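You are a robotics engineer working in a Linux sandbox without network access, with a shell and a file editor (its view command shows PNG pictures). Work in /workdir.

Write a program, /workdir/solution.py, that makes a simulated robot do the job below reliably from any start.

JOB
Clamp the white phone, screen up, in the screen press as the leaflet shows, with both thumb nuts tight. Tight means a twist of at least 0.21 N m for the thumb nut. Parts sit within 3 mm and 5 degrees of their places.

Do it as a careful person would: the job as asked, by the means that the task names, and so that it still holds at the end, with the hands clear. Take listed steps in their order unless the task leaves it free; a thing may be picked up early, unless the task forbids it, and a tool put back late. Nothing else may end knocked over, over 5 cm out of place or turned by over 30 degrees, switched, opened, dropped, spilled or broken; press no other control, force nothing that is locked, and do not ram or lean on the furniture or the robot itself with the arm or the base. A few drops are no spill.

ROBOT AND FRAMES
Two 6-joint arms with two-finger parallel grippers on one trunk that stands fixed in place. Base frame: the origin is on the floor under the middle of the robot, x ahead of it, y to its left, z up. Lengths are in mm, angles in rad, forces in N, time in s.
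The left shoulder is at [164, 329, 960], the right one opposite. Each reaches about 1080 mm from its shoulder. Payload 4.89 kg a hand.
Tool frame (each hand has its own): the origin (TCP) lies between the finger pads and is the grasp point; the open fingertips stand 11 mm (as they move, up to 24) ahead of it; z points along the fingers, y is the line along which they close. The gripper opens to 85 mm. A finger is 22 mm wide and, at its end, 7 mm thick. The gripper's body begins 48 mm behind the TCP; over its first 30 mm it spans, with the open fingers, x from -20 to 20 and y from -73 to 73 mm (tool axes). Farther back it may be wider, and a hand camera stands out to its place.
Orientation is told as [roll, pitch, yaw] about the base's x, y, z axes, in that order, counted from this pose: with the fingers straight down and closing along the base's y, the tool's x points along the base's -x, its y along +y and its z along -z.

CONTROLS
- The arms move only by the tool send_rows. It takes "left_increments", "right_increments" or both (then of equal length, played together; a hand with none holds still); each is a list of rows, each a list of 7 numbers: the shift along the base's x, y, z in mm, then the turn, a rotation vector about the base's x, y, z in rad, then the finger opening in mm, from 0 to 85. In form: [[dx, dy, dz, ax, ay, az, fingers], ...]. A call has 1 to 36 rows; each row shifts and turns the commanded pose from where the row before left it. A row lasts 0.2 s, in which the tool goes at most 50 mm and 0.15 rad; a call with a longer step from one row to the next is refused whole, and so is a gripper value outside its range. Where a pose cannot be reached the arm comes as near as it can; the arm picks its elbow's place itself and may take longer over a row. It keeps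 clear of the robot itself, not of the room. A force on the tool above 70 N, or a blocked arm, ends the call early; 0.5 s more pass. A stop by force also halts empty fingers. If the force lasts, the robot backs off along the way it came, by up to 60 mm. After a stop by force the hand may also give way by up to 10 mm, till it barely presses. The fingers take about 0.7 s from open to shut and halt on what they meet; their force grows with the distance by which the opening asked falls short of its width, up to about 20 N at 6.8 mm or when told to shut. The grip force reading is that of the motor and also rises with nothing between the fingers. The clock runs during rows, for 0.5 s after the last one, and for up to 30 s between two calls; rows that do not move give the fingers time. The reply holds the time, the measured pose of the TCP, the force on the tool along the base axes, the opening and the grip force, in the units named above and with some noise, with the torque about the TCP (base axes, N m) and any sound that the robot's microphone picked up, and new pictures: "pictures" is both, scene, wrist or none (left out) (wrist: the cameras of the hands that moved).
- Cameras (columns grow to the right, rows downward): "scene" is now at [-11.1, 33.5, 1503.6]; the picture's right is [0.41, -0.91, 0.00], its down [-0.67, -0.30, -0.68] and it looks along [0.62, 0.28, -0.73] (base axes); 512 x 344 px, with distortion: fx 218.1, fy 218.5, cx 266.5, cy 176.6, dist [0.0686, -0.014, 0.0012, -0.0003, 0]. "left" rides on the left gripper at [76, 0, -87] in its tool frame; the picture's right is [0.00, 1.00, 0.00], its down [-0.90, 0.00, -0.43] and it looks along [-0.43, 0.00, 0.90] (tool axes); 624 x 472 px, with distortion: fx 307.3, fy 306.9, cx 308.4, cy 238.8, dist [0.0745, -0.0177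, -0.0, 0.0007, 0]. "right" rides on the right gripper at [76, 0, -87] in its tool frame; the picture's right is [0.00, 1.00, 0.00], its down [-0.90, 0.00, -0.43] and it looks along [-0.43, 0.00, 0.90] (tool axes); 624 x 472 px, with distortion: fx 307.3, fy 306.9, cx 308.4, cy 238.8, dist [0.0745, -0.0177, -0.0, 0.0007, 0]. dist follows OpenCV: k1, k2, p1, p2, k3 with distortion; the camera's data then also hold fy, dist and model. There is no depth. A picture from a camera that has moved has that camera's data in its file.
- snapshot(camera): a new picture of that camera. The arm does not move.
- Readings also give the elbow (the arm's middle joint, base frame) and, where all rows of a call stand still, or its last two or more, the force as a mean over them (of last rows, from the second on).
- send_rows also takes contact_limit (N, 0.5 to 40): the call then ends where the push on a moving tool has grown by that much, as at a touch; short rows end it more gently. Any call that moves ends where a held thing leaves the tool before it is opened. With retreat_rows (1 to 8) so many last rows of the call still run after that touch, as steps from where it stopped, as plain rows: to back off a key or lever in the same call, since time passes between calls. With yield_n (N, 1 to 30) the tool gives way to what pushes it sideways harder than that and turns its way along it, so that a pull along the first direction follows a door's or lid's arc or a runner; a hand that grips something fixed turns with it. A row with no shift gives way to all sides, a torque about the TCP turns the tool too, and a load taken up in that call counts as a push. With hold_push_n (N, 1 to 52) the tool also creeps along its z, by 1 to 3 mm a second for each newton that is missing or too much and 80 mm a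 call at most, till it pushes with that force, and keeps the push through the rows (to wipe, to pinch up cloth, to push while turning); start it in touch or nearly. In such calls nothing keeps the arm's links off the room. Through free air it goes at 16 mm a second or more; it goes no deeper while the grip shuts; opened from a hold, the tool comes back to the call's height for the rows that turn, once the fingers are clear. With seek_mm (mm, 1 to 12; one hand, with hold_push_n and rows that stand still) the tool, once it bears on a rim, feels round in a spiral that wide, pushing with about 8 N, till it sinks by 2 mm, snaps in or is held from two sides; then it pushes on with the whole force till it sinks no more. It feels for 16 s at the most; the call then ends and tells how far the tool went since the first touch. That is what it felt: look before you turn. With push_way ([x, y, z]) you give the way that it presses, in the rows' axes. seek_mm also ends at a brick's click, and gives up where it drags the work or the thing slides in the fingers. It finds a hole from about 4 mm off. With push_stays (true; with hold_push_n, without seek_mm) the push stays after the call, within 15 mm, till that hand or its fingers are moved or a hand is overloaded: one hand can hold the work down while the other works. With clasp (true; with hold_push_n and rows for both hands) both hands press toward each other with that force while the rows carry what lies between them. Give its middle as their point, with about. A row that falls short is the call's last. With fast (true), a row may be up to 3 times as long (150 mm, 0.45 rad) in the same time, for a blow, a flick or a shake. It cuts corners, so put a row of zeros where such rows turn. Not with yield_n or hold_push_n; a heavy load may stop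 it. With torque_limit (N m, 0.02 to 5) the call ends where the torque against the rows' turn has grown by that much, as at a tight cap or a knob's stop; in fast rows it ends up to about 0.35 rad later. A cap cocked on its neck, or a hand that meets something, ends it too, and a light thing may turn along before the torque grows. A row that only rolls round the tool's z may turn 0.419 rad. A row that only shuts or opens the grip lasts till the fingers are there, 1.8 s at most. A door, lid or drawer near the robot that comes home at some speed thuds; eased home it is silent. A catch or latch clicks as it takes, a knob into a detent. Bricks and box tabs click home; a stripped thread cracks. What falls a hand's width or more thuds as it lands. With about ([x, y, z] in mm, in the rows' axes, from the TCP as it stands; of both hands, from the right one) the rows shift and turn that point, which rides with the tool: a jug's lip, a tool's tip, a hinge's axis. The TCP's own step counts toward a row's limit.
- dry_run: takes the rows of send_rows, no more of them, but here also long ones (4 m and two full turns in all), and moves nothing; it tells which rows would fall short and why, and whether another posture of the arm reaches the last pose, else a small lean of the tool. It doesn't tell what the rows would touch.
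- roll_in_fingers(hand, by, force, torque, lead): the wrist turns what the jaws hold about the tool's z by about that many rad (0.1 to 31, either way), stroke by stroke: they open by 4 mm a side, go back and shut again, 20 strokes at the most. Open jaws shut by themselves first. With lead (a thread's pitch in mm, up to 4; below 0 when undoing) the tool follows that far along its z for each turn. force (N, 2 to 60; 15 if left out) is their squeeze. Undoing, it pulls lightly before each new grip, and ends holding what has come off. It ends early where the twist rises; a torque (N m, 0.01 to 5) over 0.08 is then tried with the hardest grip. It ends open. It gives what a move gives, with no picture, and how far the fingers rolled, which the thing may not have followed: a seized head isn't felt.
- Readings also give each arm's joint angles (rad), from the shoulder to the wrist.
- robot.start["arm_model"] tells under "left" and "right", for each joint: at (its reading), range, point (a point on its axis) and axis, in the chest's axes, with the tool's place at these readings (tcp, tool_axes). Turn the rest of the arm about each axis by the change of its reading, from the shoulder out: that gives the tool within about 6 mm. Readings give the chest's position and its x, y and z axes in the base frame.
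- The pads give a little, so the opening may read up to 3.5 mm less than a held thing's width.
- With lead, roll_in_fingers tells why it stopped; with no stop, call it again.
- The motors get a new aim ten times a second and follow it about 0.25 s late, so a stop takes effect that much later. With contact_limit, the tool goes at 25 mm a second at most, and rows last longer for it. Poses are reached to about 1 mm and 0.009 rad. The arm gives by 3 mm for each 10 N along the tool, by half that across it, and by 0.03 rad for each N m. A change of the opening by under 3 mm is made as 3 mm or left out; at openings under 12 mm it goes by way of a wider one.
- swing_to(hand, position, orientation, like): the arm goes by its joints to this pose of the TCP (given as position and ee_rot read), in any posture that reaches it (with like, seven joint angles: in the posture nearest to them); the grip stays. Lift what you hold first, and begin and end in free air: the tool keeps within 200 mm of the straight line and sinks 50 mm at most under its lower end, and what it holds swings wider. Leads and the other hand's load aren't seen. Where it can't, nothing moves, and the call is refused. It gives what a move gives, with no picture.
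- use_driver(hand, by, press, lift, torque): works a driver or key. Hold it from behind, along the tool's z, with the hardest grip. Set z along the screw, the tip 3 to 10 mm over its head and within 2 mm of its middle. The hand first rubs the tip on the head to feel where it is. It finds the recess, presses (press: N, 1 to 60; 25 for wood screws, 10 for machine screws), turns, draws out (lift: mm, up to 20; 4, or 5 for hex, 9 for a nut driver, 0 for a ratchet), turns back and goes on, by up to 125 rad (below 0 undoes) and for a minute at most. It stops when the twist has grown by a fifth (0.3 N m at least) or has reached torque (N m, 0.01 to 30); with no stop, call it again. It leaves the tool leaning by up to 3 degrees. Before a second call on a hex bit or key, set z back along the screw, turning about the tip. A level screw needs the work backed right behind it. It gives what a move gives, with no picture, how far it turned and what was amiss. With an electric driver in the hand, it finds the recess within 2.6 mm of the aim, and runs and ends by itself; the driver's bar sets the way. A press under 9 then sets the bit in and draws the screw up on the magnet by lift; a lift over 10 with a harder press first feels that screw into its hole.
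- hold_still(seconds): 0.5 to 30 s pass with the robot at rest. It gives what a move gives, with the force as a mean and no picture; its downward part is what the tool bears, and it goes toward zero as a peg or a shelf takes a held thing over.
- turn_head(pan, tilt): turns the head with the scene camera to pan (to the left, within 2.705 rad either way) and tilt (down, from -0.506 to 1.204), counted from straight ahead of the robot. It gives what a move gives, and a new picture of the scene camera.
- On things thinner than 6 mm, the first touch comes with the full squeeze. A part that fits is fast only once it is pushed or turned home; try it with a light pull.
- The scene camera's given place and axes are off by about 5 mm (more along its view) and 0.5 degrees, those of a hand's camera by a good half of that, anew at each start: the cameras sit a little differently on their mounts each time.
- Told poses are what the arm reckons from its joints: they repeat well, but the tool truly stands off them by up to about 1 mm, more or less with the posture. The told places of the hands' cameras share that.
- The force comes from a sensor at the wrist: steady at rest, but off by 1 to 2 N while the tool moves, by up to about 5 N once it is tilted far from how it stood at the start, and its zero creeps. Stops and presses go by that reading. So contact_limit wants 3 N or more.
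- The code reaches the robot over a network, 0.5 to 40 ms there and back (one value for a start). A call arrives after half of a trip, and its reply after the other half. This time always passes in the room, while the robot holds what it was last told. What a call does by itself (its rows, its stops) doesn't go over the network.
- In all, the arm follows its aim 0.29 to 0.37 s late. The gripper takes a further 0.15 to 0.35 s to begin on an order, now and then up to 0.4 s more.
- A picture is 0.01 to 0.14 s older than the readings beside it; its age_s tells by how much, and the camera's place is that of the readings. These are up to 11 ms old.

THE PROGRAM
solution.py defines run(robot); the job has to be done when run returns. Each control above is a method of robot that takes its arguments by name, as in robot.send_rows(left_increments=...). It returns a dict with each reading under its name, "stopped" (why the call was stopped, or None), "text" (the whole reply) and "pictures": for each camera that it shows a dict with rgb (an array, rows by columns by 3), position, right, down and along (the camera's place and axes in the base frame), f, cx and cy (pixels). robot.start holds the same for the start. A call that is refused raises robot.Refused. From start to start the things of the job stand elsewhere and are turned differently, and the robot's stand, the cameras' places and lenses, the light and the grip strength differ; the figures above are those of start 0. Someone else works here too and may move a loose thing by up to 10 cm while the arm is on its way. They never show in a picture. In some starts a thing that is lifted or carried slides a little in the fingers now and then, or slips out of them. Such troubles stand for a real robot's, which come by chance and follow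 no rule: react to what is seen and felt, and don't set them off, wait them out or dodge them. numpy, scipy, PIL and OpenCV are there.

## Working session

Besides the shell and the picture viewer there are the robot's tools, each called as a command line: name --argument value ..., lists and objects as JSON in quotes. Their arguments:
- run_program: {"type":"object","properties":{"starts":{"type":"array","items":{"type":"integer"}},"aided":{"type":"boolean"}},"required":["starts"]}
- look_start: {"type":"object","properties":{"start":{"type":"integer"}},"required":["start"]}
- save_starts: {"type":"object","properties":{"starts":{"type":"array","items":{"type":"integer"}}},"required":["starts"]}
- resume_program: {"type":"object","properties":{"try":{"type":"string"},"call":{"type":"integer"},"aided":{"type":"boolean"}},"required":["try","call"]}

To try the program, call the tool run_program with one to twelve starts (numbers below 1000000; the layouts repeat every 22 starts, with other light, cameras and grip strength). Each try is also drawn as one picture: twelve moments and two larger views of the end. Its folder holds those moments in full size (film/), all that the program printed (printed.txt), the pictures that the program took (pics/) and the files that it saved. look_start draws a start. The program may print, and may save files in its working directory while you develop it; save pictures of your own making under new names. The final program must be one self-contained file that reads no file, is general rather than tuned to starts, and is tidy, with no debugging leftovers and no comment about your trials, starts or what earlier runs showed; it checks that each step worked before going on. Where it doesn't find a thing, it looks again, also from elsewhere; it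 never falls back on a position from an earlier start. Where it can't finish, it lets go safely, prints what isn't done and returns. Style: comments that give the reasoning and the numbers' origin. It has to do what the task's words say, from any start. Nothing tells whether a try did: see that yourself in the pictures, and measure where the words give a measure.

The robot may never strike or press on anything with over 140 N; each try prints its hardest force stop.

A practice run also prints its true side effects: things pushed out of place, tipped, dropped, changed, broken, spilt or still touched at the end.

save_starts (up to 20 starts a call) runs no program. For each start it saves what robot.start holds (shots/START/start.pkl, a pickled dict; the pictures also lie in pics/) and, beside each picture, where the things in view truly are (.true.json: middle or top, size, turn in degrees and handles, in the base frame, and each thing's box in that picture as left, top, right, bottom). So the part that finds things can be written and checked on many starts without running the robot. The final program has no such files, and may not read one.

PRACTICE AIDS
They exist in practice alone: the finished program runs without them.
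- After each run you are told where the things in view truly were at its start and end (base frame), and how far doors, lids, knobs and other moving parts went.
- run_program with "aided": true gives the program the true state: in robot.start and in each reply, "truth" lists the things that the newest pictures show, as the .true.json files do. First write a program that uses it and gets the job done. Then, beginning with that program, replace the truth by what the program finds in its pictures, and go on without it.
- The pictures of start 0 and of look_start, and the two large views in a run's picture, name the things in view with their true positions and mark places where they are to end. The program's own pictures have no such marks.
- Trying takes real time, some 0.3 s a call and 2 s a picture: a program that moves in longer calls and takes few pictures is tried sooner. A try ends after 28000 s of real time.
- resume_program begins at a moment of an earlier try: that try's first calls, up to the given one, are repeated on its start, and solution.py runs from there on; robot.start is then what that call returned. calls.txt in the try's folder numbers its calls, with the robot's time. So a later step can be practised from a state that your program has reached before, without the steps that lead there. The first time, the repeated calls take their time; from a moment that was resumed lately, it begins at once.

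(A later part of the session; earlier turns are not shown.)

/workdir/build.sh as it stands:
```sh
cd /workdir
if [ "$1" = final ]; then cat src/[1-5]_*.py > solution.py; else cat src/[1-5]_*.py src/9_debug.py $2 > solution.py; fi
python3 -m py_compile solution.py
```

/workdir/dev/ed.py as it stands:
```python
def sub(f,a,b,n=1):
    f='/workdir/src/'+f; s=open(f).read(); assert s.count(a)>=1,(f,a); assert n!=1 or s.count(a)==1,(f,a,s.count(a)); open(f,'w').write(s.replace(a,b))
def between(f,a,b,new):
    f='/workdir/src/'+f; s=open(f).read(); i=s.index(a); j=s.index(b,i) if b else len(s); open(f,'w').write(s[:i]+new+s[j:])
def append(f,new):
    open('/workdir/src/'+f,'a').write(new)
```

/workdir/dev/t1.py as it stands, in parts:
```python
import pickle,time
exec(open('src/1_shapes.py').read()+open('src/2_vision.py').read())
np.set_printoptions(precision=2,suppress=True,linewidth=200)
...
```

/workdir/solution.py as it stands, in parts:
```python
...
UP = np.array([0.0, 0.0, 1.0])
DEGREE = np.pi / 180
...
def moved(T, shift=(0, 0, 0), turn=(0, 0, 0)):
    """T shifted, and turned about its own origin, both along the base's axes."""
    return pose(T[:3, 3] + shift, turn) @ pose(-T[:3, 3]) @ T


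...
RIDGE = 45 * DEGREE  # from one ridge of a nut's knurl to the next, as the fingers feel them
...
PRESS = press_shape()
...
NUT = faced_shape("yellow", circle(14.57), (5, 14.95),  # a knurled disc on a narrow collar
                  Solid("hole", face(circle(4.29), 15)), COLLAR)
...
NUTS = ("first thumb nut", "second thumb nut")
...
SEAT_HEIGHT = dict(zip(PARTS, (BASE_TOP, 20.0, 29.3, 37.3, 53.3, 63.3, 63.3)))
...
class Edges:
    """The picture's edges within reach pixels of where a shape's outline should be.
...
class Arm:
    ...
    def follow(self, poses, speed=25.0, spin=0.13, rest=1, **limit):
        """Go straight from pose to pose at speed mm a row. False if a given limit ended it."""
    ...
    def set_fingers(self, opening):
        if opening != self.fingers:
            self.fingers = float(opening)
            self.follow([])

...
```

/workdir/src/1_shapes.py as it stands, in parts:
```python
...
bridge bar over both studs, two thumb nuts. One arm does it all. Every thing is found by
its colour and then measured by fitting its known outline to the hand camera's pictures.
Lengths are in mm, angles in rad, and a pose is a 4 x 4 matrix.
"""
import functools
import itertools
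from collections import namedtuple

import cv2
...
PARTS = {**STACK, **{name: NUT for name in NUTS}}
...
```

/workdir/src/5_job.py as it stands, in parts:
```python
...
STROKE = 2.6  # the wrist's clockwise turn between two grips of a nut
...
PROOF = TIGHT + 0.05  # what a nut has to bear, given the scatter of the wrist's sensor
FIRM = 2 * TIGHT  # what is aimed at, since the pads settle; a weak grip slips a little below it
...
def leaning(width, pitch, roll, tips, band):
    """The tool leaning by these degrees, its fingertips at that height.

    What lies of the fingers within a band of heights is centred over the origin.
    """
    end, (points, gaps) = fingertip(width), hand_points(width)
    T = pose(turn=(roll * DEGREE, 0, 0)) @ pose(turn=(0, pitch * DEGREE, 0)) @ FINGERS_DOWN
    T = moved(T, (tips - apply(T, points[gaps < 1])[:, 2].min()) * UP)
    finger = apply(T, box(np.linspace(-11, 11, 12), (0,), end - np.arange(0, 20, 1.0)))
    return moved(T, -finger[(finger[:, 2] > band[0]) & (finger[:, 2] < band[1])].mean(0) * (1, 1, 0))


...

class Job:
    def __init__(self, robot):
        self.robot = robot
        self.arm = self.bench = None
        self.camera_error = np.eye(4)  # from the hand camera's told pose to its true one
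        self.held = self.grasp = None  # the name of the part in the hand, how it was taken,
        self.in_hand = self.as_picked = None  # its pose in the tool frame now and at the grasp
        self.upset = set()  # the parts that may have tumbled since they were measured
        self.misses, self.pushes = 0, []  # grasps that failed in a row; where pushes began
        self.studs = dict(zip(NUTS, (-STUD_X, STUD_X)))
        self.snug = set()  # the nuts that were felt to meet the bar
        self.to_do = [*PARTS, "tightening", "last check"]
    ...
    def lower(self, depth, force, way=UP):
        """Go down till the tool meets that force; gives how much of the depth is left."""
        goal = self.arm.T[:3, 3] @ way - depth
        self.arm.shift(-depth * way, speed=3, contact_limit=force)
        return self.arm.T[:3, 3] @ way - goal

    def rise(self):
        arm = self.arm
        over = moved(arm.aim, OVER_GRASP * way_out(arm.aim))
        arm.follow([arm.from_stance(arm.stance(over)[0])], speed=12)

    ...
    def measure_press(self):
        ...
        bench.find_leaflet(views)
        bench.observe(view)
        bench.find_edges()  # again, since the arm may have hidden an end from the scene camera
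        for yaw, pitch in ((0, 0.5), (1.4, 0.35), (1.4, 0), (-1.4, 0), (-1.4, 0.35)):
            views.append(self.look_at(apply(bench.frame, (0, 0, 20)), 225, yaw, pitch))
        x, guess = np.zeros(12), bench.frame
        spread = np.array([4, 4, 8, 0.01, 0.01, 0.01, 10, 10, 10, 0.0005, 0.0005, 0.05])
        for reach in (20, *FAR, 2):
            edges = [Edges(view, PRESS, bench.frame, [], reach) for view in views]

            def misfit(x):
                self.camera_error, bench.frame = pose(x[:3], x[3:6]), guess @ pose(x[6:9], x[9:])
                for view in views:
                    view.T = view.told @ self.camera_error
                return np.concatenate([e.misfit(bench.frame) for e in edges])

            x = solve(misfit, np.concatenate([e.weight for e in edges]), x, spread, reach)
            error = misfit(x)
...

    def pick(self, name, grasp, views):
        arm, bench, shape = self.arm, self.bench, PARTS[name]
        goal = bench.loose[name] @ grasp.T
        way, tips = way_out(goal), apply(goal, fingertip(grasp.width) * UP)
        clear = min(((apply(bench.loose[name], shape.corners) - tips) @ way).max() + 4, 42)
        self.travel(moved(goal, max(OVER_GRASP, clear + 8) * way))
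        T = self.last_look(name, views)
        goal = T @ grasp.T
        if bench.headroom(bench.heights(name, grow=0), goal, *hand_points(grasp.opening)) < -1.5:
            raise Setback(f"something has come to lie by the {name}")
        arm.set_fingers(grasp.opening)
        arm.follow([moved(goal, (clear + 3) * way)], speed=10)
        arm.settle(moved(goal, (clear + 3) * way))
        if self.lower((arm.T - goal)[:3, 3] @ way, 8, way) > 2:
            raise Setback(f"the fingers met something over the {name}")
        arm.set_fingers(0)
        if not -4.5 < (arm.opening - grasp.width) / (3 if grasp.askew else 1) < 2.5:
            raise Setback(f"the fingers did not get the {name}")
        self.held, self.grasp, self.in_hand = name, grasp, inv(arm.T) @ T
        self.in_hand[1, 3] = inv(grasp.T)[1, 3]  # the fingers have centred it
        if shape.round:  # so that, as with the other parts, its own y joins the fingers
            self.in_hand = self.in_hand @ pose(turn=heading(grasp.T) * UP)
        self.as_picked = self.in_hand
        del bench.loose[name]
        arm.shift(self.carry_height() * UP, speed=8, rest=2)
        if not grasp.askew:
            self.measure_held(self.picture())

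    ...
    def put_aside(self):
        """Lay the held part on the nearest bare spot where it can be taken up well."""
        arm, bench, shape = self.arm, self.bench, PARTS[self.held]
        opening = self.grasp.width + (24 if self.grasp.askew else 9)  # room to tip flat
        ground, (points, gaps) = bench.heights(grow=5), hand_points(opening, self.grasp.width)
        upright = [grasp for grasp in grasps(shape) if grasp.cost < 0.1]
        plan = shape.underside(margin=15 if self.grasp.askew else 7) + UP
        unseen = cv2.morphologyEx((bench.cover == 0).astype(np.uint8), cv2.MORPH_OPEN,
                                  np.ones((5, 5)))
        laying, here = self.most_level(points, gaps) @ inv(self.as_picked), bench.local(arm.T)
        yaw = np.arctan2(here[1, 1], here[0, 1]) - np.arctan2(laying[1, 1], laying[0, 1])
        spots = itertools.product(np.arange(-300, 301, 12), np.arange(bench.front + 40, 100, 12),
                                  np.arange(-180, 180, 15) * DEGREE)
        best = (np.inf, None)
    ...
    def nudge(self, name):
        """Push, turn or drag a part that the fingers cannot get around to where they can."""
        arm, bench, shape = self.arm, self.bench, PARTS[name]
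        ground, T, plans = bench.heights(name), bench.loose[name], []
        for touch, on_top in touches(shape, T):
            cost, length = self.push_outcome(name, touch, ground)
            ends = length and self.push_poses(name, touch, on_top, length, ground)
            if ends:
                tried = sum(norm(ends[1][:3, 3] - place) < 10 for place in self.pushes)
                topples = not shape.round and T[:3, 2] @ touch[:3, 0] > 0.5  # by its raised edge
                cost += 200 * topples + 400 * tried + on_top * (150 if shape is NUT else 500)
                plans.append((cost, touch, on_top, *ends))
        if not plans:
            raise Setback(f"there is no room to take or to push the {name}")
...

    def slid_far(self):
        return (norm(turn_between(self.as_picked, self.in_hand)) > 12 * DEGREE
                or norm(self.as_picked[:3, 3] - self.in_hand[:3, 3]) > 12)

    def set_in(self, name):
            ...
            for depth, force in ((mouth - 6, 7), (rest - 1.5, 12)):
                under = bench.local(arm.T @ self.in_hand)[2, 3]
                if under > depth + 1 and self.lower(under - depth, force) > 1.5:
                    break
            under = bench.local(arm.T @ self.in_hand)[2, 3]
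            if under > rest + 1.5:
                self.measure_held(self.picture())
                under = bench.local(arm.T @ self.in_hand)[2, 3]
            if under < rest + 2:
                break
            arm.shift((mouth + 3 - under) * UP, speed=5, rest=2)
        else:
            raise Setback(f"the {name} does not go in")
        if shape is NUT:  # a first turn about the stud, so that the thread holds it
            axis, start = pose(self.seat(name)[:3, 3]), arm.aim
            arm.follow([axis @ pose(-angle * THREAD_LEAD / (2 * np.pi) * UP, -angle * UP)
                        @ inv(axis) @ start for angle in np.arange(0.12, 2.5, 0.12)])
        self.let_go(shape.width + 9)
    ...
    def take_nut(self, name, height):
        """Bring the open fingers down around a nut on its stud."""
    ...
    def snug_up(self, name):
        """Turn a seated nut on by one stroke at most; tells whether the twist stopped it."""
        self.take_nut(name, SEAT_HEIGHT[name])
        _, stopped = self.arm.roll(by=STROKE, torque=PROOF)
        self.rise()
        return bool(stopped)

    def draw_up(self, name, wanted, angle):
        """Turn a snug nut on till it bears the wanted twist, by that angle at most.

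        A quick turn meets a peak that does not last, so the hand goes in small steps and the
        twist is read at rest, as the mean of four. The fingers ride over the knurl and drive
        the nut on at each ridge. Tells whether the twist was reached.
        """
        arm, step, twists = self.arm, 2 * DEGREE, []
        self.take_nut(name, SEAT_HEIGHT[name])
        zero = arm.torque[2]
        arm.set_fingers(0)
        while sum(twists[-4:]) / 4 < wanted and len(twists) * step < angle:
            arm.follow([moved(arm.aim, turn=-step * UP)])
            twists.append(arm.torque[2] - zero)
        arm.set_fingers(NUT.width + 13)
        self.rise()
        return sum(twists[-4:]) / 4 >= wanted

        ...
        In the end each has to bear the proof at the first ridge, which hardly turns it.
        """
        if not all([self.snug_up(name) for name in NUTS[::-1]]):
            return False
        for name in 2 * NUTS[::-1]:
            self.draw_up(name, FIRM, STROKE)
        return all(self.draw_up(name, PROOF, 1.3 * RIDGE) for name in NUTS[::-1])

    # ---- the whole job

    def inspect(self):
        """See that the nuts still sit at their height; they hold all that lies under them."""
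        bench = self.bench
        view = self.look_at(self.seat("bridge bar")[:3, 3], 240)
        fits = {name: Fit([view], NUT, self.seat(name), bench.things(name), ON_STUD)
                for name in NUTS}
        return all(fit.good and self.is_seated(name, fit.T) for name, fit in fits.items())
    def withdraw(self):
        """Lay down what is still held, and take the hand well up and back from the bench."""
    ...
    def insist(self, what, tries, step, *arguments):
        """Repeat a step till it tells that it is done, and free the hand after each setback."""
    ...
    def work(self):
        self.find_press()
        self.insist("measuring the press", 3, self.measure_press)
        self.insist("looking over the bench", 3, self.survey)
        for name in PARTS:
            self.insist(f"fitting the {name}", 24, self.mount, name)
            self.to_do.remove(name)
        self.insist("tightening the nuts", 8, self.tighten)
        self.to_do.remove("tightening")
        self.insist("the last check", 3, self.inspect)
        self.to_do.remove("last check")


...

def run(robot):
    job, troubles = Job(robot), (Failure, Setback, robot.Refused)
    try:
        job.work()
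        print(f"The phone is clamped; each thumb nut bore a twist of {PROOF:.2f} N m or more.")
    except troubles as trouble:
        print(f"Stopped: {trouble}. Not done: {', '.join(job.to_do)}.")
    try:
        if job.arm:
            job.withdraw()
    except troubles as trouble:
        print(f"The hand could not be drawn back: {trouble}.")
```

```bash
cd /workdir && python3 - <<'E'
exec(open('/workdir/dev/ed.py').read())
between('5_job.py','    def draw_up(','    # ---- the whole job','''    def draw_up(self, name, wanted):
        """Turn a snug nut on till it bears the wanted twist, by one stroke at most.

        A quick turn meets a peak that does not last, so the hand goes in small steps and the
        twist is read at rest, as the mean of four. The fingers ride over the knurl and drive
        the nut on at each ridge. Tells whether it bore the proof already at the first ridge.
        """
        arm, step, readings, twists = self.arm, 2 * DEGREE, [], [0.0]
        self.take_nut(name, SEAT_HEIGHT[name])
        zero = arm.torque[2]
        arm.set_fingers(0)
        while twists[-1] < wanted and len(readings) * step < STROKE:
            arm.follow([moved(arm.aim, turn=-step * UP)])
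            readings.append(arm.torque[2] - zero)
            twists.append(sum(readings[-4:]) / 4)
        arm.set_fingers(NUT.width + 13)
        self.rise()
        print(f"The {name} bore {max(twists):.2f} N m.")
        return max(twists[:round(1.3 * RIDGE / step)]) >= PROOF

    def tighten(self):
        """Tighten the nuts by turns, since one can ease as the other is drawn up.

        After a first round, both have to prove tight twice: before one more pull and after it.
        """
        nuts = NUTS[::-1]
        if not all([self.snug_up(name) for name in nuts]):
            return False
        for name in nuts:
            self.draw_up(name, FIRM)
        return all(self.draw_up(name, wanted) for wanted in (FIRM, PROOF) for name in nuts)

''')
sub('5_job.py','''            edges = [Edges(view, PRESS, bench.frame, [], reach) for view in views]
''','''            edges = [e for e in (Edges(v, PRESS, bench.frame, [], reach) for v in views) if e.count]
''')
between('5_job.py','def run(robot):',None,'''def run(robot):
    job = Job(robot)
    try:
        job.work()
        print("The phone is clamped and both thumb nuts are tight.")
    except Exception as trouble:  # whatever it was, the hand has to let go and leave
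        print(f"Stopped: {trouble}. Not done: {', '.join(job.to_do)}.")
    try:
        if job.arm:
            job.withdraw()
    except (Failure, Setback, robot.Refused) as trouble:
        print(f"The hand could not be drawn back: {trouble}.")
''')
E
sh build.sh final; awk 'length>100{print FILENAME": "FNR": "length}' src/[1-5]*.py; python3 -m pyflakes solution.py 2>&1 | head; grep -n "self.force\|\.force" solution.py
```

```text
src/5_job.py: 28: 101
python3.13: No module named pyflakes
599:        self.force = np.array(reply[self.hand + "_force"])
```

```bash
cd /workdir && python3 - <<'E'
exec(open('/workdir/dev/ed.py').read())
sub('3_arm.py','''        self.force = np.array(reply[self.hand + "_force"])
''','')
sub('5_job.py','''    return moved(T, -finger[(finger[:, 2] > band[0]) & (finger[:, 2] < band[1])].mean(0) * (1, 1, 0))
''','''    within = (finger[:, 2] > band[0]) & (finger[:, 2] < band[1])
    return moved(T, -finger[within].mean(0) * (1, 1, 0))
''')
sub('1_shapes.py','''its colour and then measured by fitting its known outline to the hand camera's pictures.
Lengths''','''its colour and then measured by fitting its known outline to the hand camera's pictures.

Each part goes through one loop: look where it is; if that is not its seat, bring it one step
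nearer (push it clear, lay it down for a better grip, set it in, screw it down); look again.
So the same loop checks each step, and copes with a part that was moved or has slipped.

Lengths''')
sub('5_job.py','''class Job:
    def __init__''','''class Job:
    """The steps of the job, with what the hand holds and what is left to do."""

    def __init__''')
sub('5_job.py','''    def rise(self):
''','''    def rise(self):
        """Take the fingers up out of the way, drawing in where the arm is at full stretch."""
''')
sub('5_job.py','''    def pick(self, name, grasp, views):
''','''    def pick(self, name, grasp, views):
        """Take a part, check by the opening and by a picture that it is held, and lift it."""
''')
sub('5_job.py','''        arm.set_fingers(0)
        if not -4.5 <''','''        arm.set_fingers(0)  # the fingers' pads give, so the opening reads up to 3.5 mm short
        if not -4.5 <''')
sub('5_job.py','''    def slid_far(self):
''','''    def slid_far(self):
        """Whether the part has slid so far that the hand would not fit into the press with it."""
''')
sub('5_job.py','''        """Go down till the tool meets that force; gives how much of the depth is left."""
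''','''        """Go down till the tool meets that force; gives how much of the depth is left.

        The force reads up to 5 N off, so 7 N is the lightest touch that can be told for sure.
        """
''')
sub('5_job.py','''            if under < rest + 2:
''','''            if under < rest + 2:
''')
sub('5_job.py','''        """Lay the held part on the nearest bare spot where it can be taken up well."""
''','''        """Lay the held part on the nearest bare spot where it can be taken up well.

        A spot's cost is the way to it in mm; drawbacks count as the detour that they are worth.
        """
''')
sub('5_job.py','''        """Push, turn or drag a part that the fingers cannot get around to where they can."""
''','''        """Push, turn or drag a part that the fingers cannot get around to where they can.

        The shortest push is best; one that was tried, may topple it or only drags it costs more.
        """
''')
sub('5_job.py','''        for name in PARTS:
            self.insist(f"fitting''','''        for name in PARTS:  # a nut takes up to six rounds, and each slip one or two more
            self.insist(f"fitting''')
E
sh build.sh final; awk 'length>100{print FILENAME": "FNR": "length}' src/[1-5]*.py; python3 - <<'E'
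import ast,re,collections
s=open('/workdir/solution.py').read(); t=ast.parse(s)
words=collections.Counter(re.findall(r'[A-Za-z_]\w*',s))
for n in ast.walk(t):
    if isinstance(n,(ast.FunctionDef,ast.ClassDef)) and words[n.name]<2: print('unused def',n.name)
    if isinstance(n,ast.Attribute) and isinstance(n.ctx,ast.Store) and len(re.findall(r'\.'+n.attr+r'\b',s))<2: print('unused attr',n.attr)
    if isinstance(n,ast.FunctionDef):
        st={x.id for x in ast.walk(n) if isinstance(x,ast.Name) and isinstance(x.ctx,ast.Store)}|{a.arg for a in n.args.args}
        ld={x.id for x in ast.walk(n) if isinstance(x,ast.Name) and isinstance(x.ctx,ast.Load)}
        u=st-ld-{'_','self'}
        if u: print(n.name,u)
for n in t.body:
    if isinstance(n,ast.Assign):
        for x in ast.walk(n.targets[0]):
            if isinstance(x,ast.Name) and words[x.id]<2: print('unused const',x.id)
E
grep -n -i "start [0-9]\|trial\|runs\b\|debug\|truth\|open(\|pickle" solution.py
```

```text
76:        """How far each ray runs before it enters the body; infinite where it misses."""
```

run_program --starts '[44,45,46,47,48,49,50,51,52,53,54,55]'

```text
start 44: the program ran to its end; ended at 1468 s after 696 calls; force stops 0; side effects: none; picture: runs/032_start44/film.png
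truly, at the start (base frame, mm): green pad middle [687.0, 661.0, 744.0], turned -145.0 degrees; white phone middle [466.0, 522.0, 745.0], turned -93.0 degrees; red pad middle [879.0, 296.0, 744.0], turned 134.0 degrees; pressure plate middle [810.0, 207.0, 748.0], turned 121.0 degrees; bridge bar middle [625.0, 282.0, 745.0], turned 135.0 degrees; thumb nut middle [582.0, 571.0, 747.0], turned -17.0 degrees; thumb nut middle [593.0, 448.0, 747.0], turned 5.0 degrees; cleaning tray middle [399.0, 732.0, 754.0], turned -45.0 degrees
truly, at the end (base frame, mm): green pad middle [731.0, 497.0, 756.0], turned 135.0 degrees; white phone middle [731.0, 498.0, 765.0], turned -45.0 degrees; red pad middle [731.0, 497.0, 773.0], turned 135.0 degrees; pressure plate middle [731.0, 497.0, 785.0], turned 135.0 degrees; bridge bar middle [731.0, 497.0, 798.0], turned 135.0 degrees; thumb nut middle [794.0, 433.0, 810.0], turned -42.0 degrees; thumb nut middle [667.0, 561.0, 811.0], turned 145.0 degrees
The second thumb nut bore 0.31 N m.
The first thumb nut bore 0.32 N m.
The second thumb nut bore 0.31 N m.
The first thumb nut bore 0.31 N m.
The second thumb nut bore 0.27 N m.
The first thumb nut bore 0.30 N m.
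The phone is clamped and both thumb nuts are tight.

start 45: the program ran to its end; ended at 1053 s after 462 calls; force stops 0; side effects: none; picture: runs/032_start45/film.png
truly, at the start (base frame, mm): green pad middle [849.0, 2.0, 744.0], turned -23.0 degrees; white phone middle [714.0, -61.0, 745.0], turned 93.0 degrees; red pad middle [820.0, -464.0, 744.0], turned 172.0 degrees; pressure plate middle [762.0, -302.0, 748.0], turned 123.0 degrees; bridge bar middle [642.0, -211.0, 745.0], turned 96.0 degrees; thumb nut middle [952.0, -103.0, 747.0], turned -47.0 degrees; thumb nut middle [739.0, -171.0, 747.0], turned 139.0 degrees; cleaning tray middle [800.0, 185.0, 754.0], turned -90.0 degrees
truly, at the end (base frame, mm): green pad middle [868.0, -215.0, 756.0], turned -90.0 degrees; white phone middle [868.0, -215.0, 765.0], turned 90.0 degrees; red pad middle [868.0, -215.0, 773.0], turned 90.0 degrees; pressure plate middle [869.0, -215.0, 785.0], turned 90.0 degrees; bridge bar middle [868.0, -215.0, 798.0], turned 90.0 degrees; thumb nut middle [868.0, -125.0, 811.0], turned 49.0 degrees; thumb nut middle [868.0, -305.0, 810.0], turned 81.0 degrees; swab tube middle [718.0, 730.0, 779.0], turned -90.0 degrees; microfibre cloth middle [823.0, 495.0, 742.0], its own corners [[644.0, 627.0, 741.0], [687.0, 318.0, 741.0], [1002.0, 366.0, 741.0], [957.0, 667.0, 741.0]], 99% lying open
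The second thumb nut bore 0.45 N m.
The first thumb nut bore 0.45 N m.
The second thumb nut bore 0.43 N m.
The first thumb nut bore 0.42 N m.
The second thumb nut bore 0.31 N m.
The first thumb nut bore 0.29 N m.
The phone is clamped and both thumb nuts are tight.

start 46: the program ran to its end; ended at 1059 s after 447 calls; force stops 0; side effects: none; picture: runs/032_start46/film.png
truly, at the start (base frame, mm): green pad middle [902.0, -67.0, 744.0], turned 87.0 degrees; white phone middle [763.0, -53.0, 745.0], turned -7.0 degrees; red pad middle [873.0, -447.0, 744.0], turned -102.0 degrees; pressure plate middle [708.0, -492.0, 748.0], turned -160.0 degrees; bridge bar middle [681.0, -316.0, 745.0], turned -86.0 degrees; thumb nut middle [654.0, -68.0, 747.0], turned -126.0 degrees; thumb nut middle [734.0, -238.0, 747.0], turned -173.0 degrees; cleaning tray middle [800.0, 135.0, 754.0], turned -90.0 degrees
truly, at the end (base frame, mm): green pad middle [868.0, -265.0, 756.0], turned 90.0 degrees; white phone middle [868.0, -265.0, 764.0], turned -90.0 degrees; red pad middle [868.0, -264.0, 773.0], turned -90.0 degrees; pressure plate middle [868.0, -264.0, 785.0], turned -90.0 degrees; bridge bar middle [869.0, -265.0, 798.0], turned -90.0 degrees; thumb nut middle [868.0, -355.0, 809.0], turned -151.0 degrees; thumb nut middle [868.0, -175.0, 811.0], turned 71.0 degrees; microfibre cloth middle [823.0, 445.0, 742.0], its own corners [[644.0, 577.0, 741.0], [687.0, 268.0, 741.0], [1002.0, 316.0, 741.0], [957.0, 617.0, 741.0]], 99% lying open; swab tube middle [718.0, 680.0, 779.0], turned -90.0 degrees
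The second thumb nut bore 0.45 N m.
The first thumb nut bore 0.42 N m.
The second thumb nut bore 0.42 N m.
The first thumb nut bore 0.42 N m.
The second thumb nut bore 0.35 N m.
The first thumb nut bore 0.28 N m.
The phone is clamped and both thumb nuts are tight.

start 47: the program ran to its end; ended at 1276 s after 562 calls; force stops 0; side effects: none; picture: runs/032_start47/film.png
truly, at the start (base frame, mm): green pad middle [923.0, -48.0, 744.0], turned -172.0 degrees; white phone middle [723.0, -116.0, 745.0], turned -89.0 degrees; red pad middle [848.0, -401.0, 744.0], turned -80.0 degrees; pressure plate middle [727.0, -296.0, 748.0], turned -90.0 degrees; bridge bar middle [652.0, -288.0, 745.0], turned -86.0 degrees; thumb nut middle [946.0, -408.0, 747.0], turned -175.0 degrees; thumb nut middle [938.0, -248.0, 747.0], turned -50.0 degrees
truly, at the end (base frame, mm): green pad middle [869.0, -215.0, 756.0], turned 90.0 degrees; white phone middle [868.0, -214.0, 765.0], turned -90.0 degrees; red pad middle [869.0, -215.0, 773.0], turned -90.0 degrees; pressure plate middle [868.0, -215.0, 785.0], turned -90.0 degrees; bridge bar middle [868.0, -215.0, 798.0], turned -90.0 degrees; thumb nut middle [868.0, -125.0, 811.0], turned -89.0 degrees; thumb nut middle [868.0, -305.0, 810.0], turned 141.0 degrees; microfibre cloth middle [823.0, 495.0, 742.0], its own corners [[644.0, 627.0, 741.0], [687.0, 318.0, 741.0], [1002.0, 366.0, 741.0], [957.0, 667.0, 741.0]], 99% lying open; swab tube middle [718.0, 730.0, 779.0], turned -90.0 degrees
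fitting the bridge bar: stopped in row 6 (right hand): the held thing left the tool; the commanded pose is now the measured one; trying again
fitting the bridge bar: stopped in row 10 (right hand): the held thing left the tool; the commanded pose is now the measured one; trying again
fitting the second thumb nut: stopped in row 5 (right hand): the held thing left the tool; the commanded pose is now the measured one; trying again
The second thumb nut bore 0.45 N m.
The first thumb nut bore 0.43 N m.
The second thumb nut bore 0.50 N m.
The first thumb nut bore 0.41 N m.
The second thumb nut bore 0.33 N m.
The first thumb nut bore 0.28 N m.
The phone is clamped and both thumb nuts are tight.

start 48: the program ran to its end; ended at 1020 s after 428 calls; force stops 0; side effects: none; picture: runs/032_start48/film.png
truly, at the start (base frame, mm): green pad middle [877.0, -30.0, 744.0], turned -87.0 degrees; white phone middle [725.0, -156.0, 745.0], turned -83.0 degrees; red pad middle [871.0, -452.0, 744.0], turned 133.0 degrees; pressure plate middle [732.0, -421.0, 748.0], turned 108.0 degrees; bridge bar middle [644.0, -87.0, 745.0], turned -98.0 degrees; thumb nut middle [966.0, -184.0, 747.0], turned 62.0 degrees; thumb nut middle [980.0, -133.0, 747.0], turned 98.0 degrees; cleaning tray middle [800.0, 185.0, 754.0], turned -90.0 degrees
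truly, at the end (base frame, mm): green pad middle [868.0, -215.0, 756.0], turned -90.0 degrees; white phone middle [868.0, -215.0, 765.0], turned -90.0 degrees; red pad middle [868.0, -215.0, 773.0], turned 90.0 degrees; pressure plate middle [868.0, -216.0, 785.0], turned 90.0 degrees; bridge bar middle [868.0, -215.0, 798.0], turned -90.0 degrees; thumb nut middle [868.0, -125.0, 811.0], turned 71.0 degrees; thumb nut middle [868.0, -305.0, 811.0], turned 143.0 degrees; microfibre cloth middle [823.0, 495.0, 742.0], its own corners [[644.0, 627.0, 741.0], [687.0, 318.0, 741.0], [1002.0, 366.0, 741.0], [957.0, 667.0, 741.0]], 99% lying open
The second thumb nut bore 0.44 N m.
The first thumb nut bore 0.46 N m.
The second thumb nut bore 0.48 N m.
The first thumb nut bore 0.51 N m.
The second thumb nut bore 0.28 N m.
The first thumb nut bore 0.26 N m.
The phone is clamped and both thumb nuts are tight.

start 49: the program ran to its end; ended at 925 s after 362 calls; force stops 0; side effects: none; picture: runs/032_start49/film.png
truly, at the start (base frame, mm): green pad middle [907.0, -129.0, 744.0], turned -72.0 degrees; white phone middle [771.0, -177.0, 745.0], turned 17.0 degrees; red pad middle [899.0, -498.0, 744.0], turned -127.0 degrees; pressure plate middle [738.0, -502.0, 748.0], turned -33.0 degrees; bridge bar middle [664.0, -265.0, 745.0], turned -88.0 degrees; thumb nut middle [930.0, -383.0, 747.0], turned -74.0 degrees; thumb nut middle [726.0, -396.0, 747.0], turned -7.0 degrees; cleaning tray middle [800.0, 85.0, 754.0], turned -90.0 degrees
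truly, at the end (base frame, mm): green pad middle [868.0, -315.0, 756.0], turned -90.0 degrees; white phone middle [868.0, -315.0, 765.0], turned 89.0 degrees; red pad middle [868.0, -315.0, 773.0], turned -91.0 degrees; pressure plate middle [868.0, -316.0, 785.0], turned -91.0 degrees; bridge bar middle [868.0, -315.0, 798.0], turned -90.0 degrees; thumb nut middle [868.0, -225.0, 811.0], turned -41.0 degrees; thumb nut middle [868.0, -405.0, 810.0], turned -101.0 degrees; microfibre cloth middle [823.0, 395.0, 742.0], its own corners [[644.0, 527.0, 741.0], [687.0, 218.0, 741.0], [1002.0, 266.0, 741.0], [957.0, 567.0, 741.0]], 99% lying open
fitting the phone: the phone is not where it was; trying again
The second thumb nut bore 0.50 N m.
The first thumb nut bore 0.45 N m.
The second thumb nut bore 0.48 N m.
The first thumb nut bore 0.46 N m.
The second thumb nut bore 0.36 N m.
The first thumb nut bore 0.34 N m.
The phone is clamped and both thumb nuts are tight.

start 50: the program ran to its end; ended at 1246 s after 626 calls; force stops 0; side effects: none; picture: runs/032_start50/film.png
truly, at the start (base frame, mm): green pad middle [905.0, -33.0, 744.0], turned 1.0 degrees; white phone middle [732.0, -19.0, 745.0], turned -105.0 degrees; red pad middle [907.0, -434.0, 744.0], turned 83.0 degrees; pressure plate middle [792.0, -377.0, 748.0], turned -66.0 degrees; bridge bar middle [665.0, -260.0, 745.0], turned -91.0 degrees; thumb nut middle [930.0, 33.0, 747.0], turned -28.0 degrees; thumb nut middle [645.0, -41.0, 747.0], turned -109.0 degrees; cleaning tray middle [800.0, 185.0, 754.0], turned -90.0 degrees
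truly, at the end (base frame, mm): green pad middle [868.0, -215.0, 756.0], turned -90.0 degrees; white phone middle [868.0, -215.0, 765.0], turned -90.0 degrees; red pad middle [868.0, -215.0, 773.0], turned 90.0 degrees; pressure plate middle [868.0, -215.0, 785.0], turned -90.0 degrees; bridge bar middle [868.0, -214.0, 798.0], turned -90.0 degrees; thumb nut middle [868.0, -125.0, 811.0], turned 54.0 degrees; thumb nut middle [868.0, -305.0, 810.0], turned -152.0 degrees; swab tube middle [718.0, 730.0, 779.0], turned -90.0 degrees; microfibre cloth middle [823.0, 495.0, 742.0], its own corners [[644.0, 627.0, 741.0], [687.0, 318.0, 741.0], [1002.0, 366.0, 741.0], [957.0, 667.0, 741.0]], 99% lying open; dust brush middle [708.0, 815.0, 781.0], turned -90.0 degrees; air blower middle [838.0, 735.0, 792.0], turned -90.0 degrees
The second thumb nut bore 0.37 N m.
The first thumb nut bore 0.38 N m.
The second thumb nut bore 0.42 N m.
The first thumb nut bore 0.35 N m.
The second thumb nut bore 0.36 N m.
The first thumb nut bore 0.26 N m.
The phone is clamped and both thumb nuts are tight.

start 51: the program ran to its end; ended at 887 s after 350 calls; force stops 0; side effects: none; picture: runs/032_start51/film.png
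truly, at the start (base frame, mm): green pad middle [905.0, -67.0, 744.0], turned 3.0 degrees; white phone middle [745.0, -22.0, 745.0], turned 108.0 degrees; red pad middle [956.0, -479.0, 744.0], turned -99.0 degrees; pressure plate middle [719.0, -426.0, 748.0], turned -22.0 degrees; bridge bar middle [690.0, -222.0, 745.0], turned -82.0 degrees; thumb nut middle [782.0, -171.0, 747.0], turned 155.0 degrees; thumb nut middle [773.0, -277.0, 747.0], turned -130.0 degrees; cleaning tray middle [800.0, 185.0, 754.0], turned -90.0 degrees
truly, at the end (base frame, mm): green pad middle [868.0, -215.0, 756.0], turned -90.0 degrees; white phone middle [868.0, -215.0, 765.0], turned 90.0 degrees; red pad middle [868.0, -214.0, 773.0], turned -90.0 degrees; pressure plate middle [868.0, -215.0, 785.0], turned -90.0 degrees; bridge bar middle [868.0, -215.0, 798.0], turned -90.0 degrees; thumb nut middle [868.0, -305.0, 810.0], turned 113.0 degrees; thumb nut middle [868.0, -125.0, 811.0], turned -34.0 degrees; microfibre cloth middle [823.0, 495.0, 742.0], its own corners [[644.0, 627.0, 741.0], [687.0, 318.0, 741.0], [1002.0, 366.0, 741.0], [957.0, 667.0, 741.0]], 99% lying open; swab tube middle [718.0, 730.0, 779.0], turned -90.0 degrees; dust brush middle [708.0, 815.0, 781.0], turned -90.0 degrees
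The second thumb nut bore 0.44 N m.
The first thumb nut bore 0.45 N m.
The second thumb nut bore 0.57 N m.
The first thumb nut bore 0.44 N m.
The second thumb nut bore 0.30 N m.
The first thumb nut bore 0.36 N m.
The phone is clamped and both thumb nuts are tight.

start 52: the program ran to its end; ended at 1030 s after 458 calls; force stops 0; side effects: none; picture: runs/032_start52/film.png
truly, at the start (base frame, mm): green pad middle [934.0, -42.0, 744.0], turned -37.0 degrees; white phone middle [797.0, -28.0, 745.0], turned -84.0 degrees; red pad middle [825.0, -467.0, 744.0], turned 80.0 degrees; pressure plate middle [807.0, -245.0, 748.0], turned -67.0 degrees; bridge bar middle [714.0, -215.0, 745.0], turned -90.0 degrees; thumb nut middle [655.0, -283.0, 747.0], turned 105.0 degrees; thumb nut middle [732.0, -434.0, 747.0], turned 175.0 degrees
truly, at the end (base frame, mm): green pad middle [918.0, -215.0, 756.0], turned -90.0 degrees; white phone middle [918.0, -215.0, 765.0], turned -90.0 degrees; red pad middle [918.0, -215.0, 773.0], turned 90.0 degrees; pressure plate middle [918.0, -216.0, 785.0], turned -90.0 degrees; bridge bar middle [917.0, -215.0, 798.0], turned -90.0 degrees; thumb nut middle [918.0, -125.0, 810.0], turned 53.0 degrees; thumb nut middle [918.0, -305.0, 811.0], turned -107.0 degrees
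fitting the pressure plate: the pressure plate is not where it was; trying again
The second thumb nut bore 0.47 N m.
The first thumb nut bore 0.42 N m.
The second thumb nut bore 0.48 N m.
The first thumb nut bore 0.47 N m.
The second thumb nut bore 0.42 N m.
The first thumb nut bore 0.36 N m.
The phone is clamped and both thumb nuts are tight.

start 53: the program ran to its end; ended at 1476 s after 716 calls; force stops 0; side effects: none; picture: runs/032_start53/film.png
truly, at the start (base frame, mm): green pad middle [850.0, -118.0, 744.0], turned -32.0 degrees; white phone middle [696.0, -116.0, 745.0], turned -128.0 degrees; red pad middle [899.0, -509.0, 744.0], turned -152.0 degrees; pressure plate middle [727.0, -439.0, 748.0], turned -87.0 degrees; bridge bar middle [639.0, -326.0, 745.0], turned -96.0 degrees; thumb nut middle [985.0, -360.0, 747.0], turned -126.0 degrees; thumb nut middle [988.0, -156.0, 747.0], turned 40.0 degrees; cleaning tray middle [800.0, 85.0, 754.0], turned -90.0 degrees
truly, at the end (base frame, mm): green pad middle [869.0, -315.0, 756.0], turned -90.0 degrees; white phone middle [868.0, -314.0, 765.0], turned -90.0 degrees; red pad middle [868.0, -315.0, 773.0], turned -90.0 degrees; pressure plate middle [868.0, -315.0, 785.0], turned -90.0 degrees; bridge bar middle [869.0, -315.0, 798.0], turned -90.0 degrees; thumb nut middle [868.0, -405.0, 810.0], turned -50.0 degrees; thumb nut middle [868.0, -225.0, 811.0], turned 170.0 degrees; microfibre cloth middle [823.0, 395.0, 742.0], its own corners [[644.0, 527.0, 741.0], [687.0, 218.0, 741.0], [1002.0, 266.0, 741.0], [957.0, 567.0, 741.0]], 99% lying open; swab tube middle [718.0, 630.0, 779.0], turned -90.0 degrees
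fitting the green pad: the green pad is not where it was; trying again
fitting the phone: stopped in row 15 (right hand): the held thing left the tool; the commanded pose is now the measured one; trying again
fitting the second thumb nut: stopped in row 8 (right hand): the held thing left the tool; the commanded pose is now the measured one; trying again
The second thumb nut bore 0.40 N m.
The first thumb nut bore 0.40 N m.
The second thumb nut bore 0.37 N m.
The first thumb nut bore 0.38 N m.
The second thumb nut bore 0.29 N m.
The first thumb nut bore 0.33 N m.
The phone is clamped and both thumb nuts are tight.

start 54: the program ran to its end; ended at 1164 s after 551 calls; force stops 0; side effects: none; picture: runs/032_start54/film.png
truly, at the start (base frame, mm): green pad middle [882.0, -21.0, 744.0], turned -29.0 degrees; white phone middle [753.0, -9.0, 745.0], turned -92.0 degrees; red pad middle [821.0, -446.0, 744.0], turned -87.0 degrees; pressure plate middle [715.0, -312.0, 748.0], turned -173.0 degrees; bridge bar middle [678.0, -140.0, 745.0], turned 90.0 degrees; thumb nut middle [752.0, -158.0, 747.0], turned 54.0 degrees; thumb nut middle [627.0, -176.0, 747.0], turned 81.0 degrees; cleaning tray middle [800.0, 185.0, 754.0], turned -90.0 degrees
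truly, at the end (base frame, mm): green pad middle [868.0, -215.0, 756.0], turned -90.0 degrees; white phone middle [869.0, -215.0, 765.0], turned -90.0 degrees; red pad middle [868.0, -215.0, 773.0], turned -90.0 degrees; pressure plate middle [869.0, -215.0, 785.0], turned -90.0 degrees; bridge bar middle [868.0, -216.0, 798.0], turned 89.0 degrees; thumb nut middle [868.0, -125.0, 811.0], turned 1.0 degrees; thumb nut middle [868.0, -305.0, 811.0], turned 106.0 degrees; leaflet middle [1033.0, -331.0, 873.0], turned -103.0 degrees; microfibre cloth middle [823.0, 495.0, 742.0], its own corners [[644.0, 627.0, 741.0], [687.0, 318.0, 741.0], [1002.0, 366.0, 741.0], [957.0, 667.0, 741.0]], 99% lying open
fitting the pressure plate: stopped in row 18 (right hand): the held thing left the tool; the commanded pose is now the measured one; trying again
The second thumb nut bore 0.41 N m.
The first thumb nut bore 0.33 N m.
The second thumb nut bore 0.44 N m.
The first thumb nut bore 0.43 N m.
The second thumb nut bore 0.31 N m.
The first thumb nut bore 0.38 N m.
The phone is clamped and both thumb nuts are tight.

start 55: the program ran to its end; ended at 1242 s after 626 calls; force stops 0; side effects: none; picture: runs/032_start55/film.png
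truly, at the start (base frame, mm): green pad middle [1040.0, -41.0, 744.0], turned -167.0 degrees; white phone middle [779.0, -65.0, 745.0], turned -6.0 degrees; red pad middle [902.0, -476.0, 744.0], turned 65.0 degrees; pressure plate middle [761.0, -509.0, 748.0], turned -66.0 degrees; bridge bar middle [705.0, -223.0, 745.0], turned -104.0 degrees; thumb nut middle [800.0, -180.0, 747.0], turned 163.0 degrees; thumb nut middle [808.0, -318.0, 747.0], turned 104.0 degrees; cleaning tray middle [850.0, 135.0, 754.0], turned -90.0 degrees
truly, at the end (base frame, mm): green pad middle [919.0, -265.0, 756.0], turned -90.0 degrees; white phone middle [918.0, -265.0, 765.0], turned -90.0 degrees; red pad middle [918.0, -266.0, 773.0], turned 90.0 degrees; pressure plate middle [918.0, -265.0, 785.0], turned -90.0 degrees; bridge bar middle [919.0, -265.0, 798.0], turned -90.0 degrees; thumb nut middle [918.0, -355.0, 810.0], turned 130.0 degrees; thumb nut middle [918.0, -175.0, 811.0], turned -174.0 degrees; microfibre cloth middle [873.0, 445.0, 742.0], its own corners [[694.0, 577.0, 741.0], [737.0, 268.0, 741.0], [1052.0, 316.0, 741.0], [1007.0, 617.0, 741.0]], 99% lying open
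The second thumb nut bore 0.34 N m.
The first thumb nut bore 0.35 N m.
The second thumb nut bore 0.36 N m.
The first thumb nut bore 0.36 N m.
The second thumb nut bore 0.35 N m.
The first thumb nut bore 0.27 N m.
The phone is clamped and both thumb nuts are tight.
```

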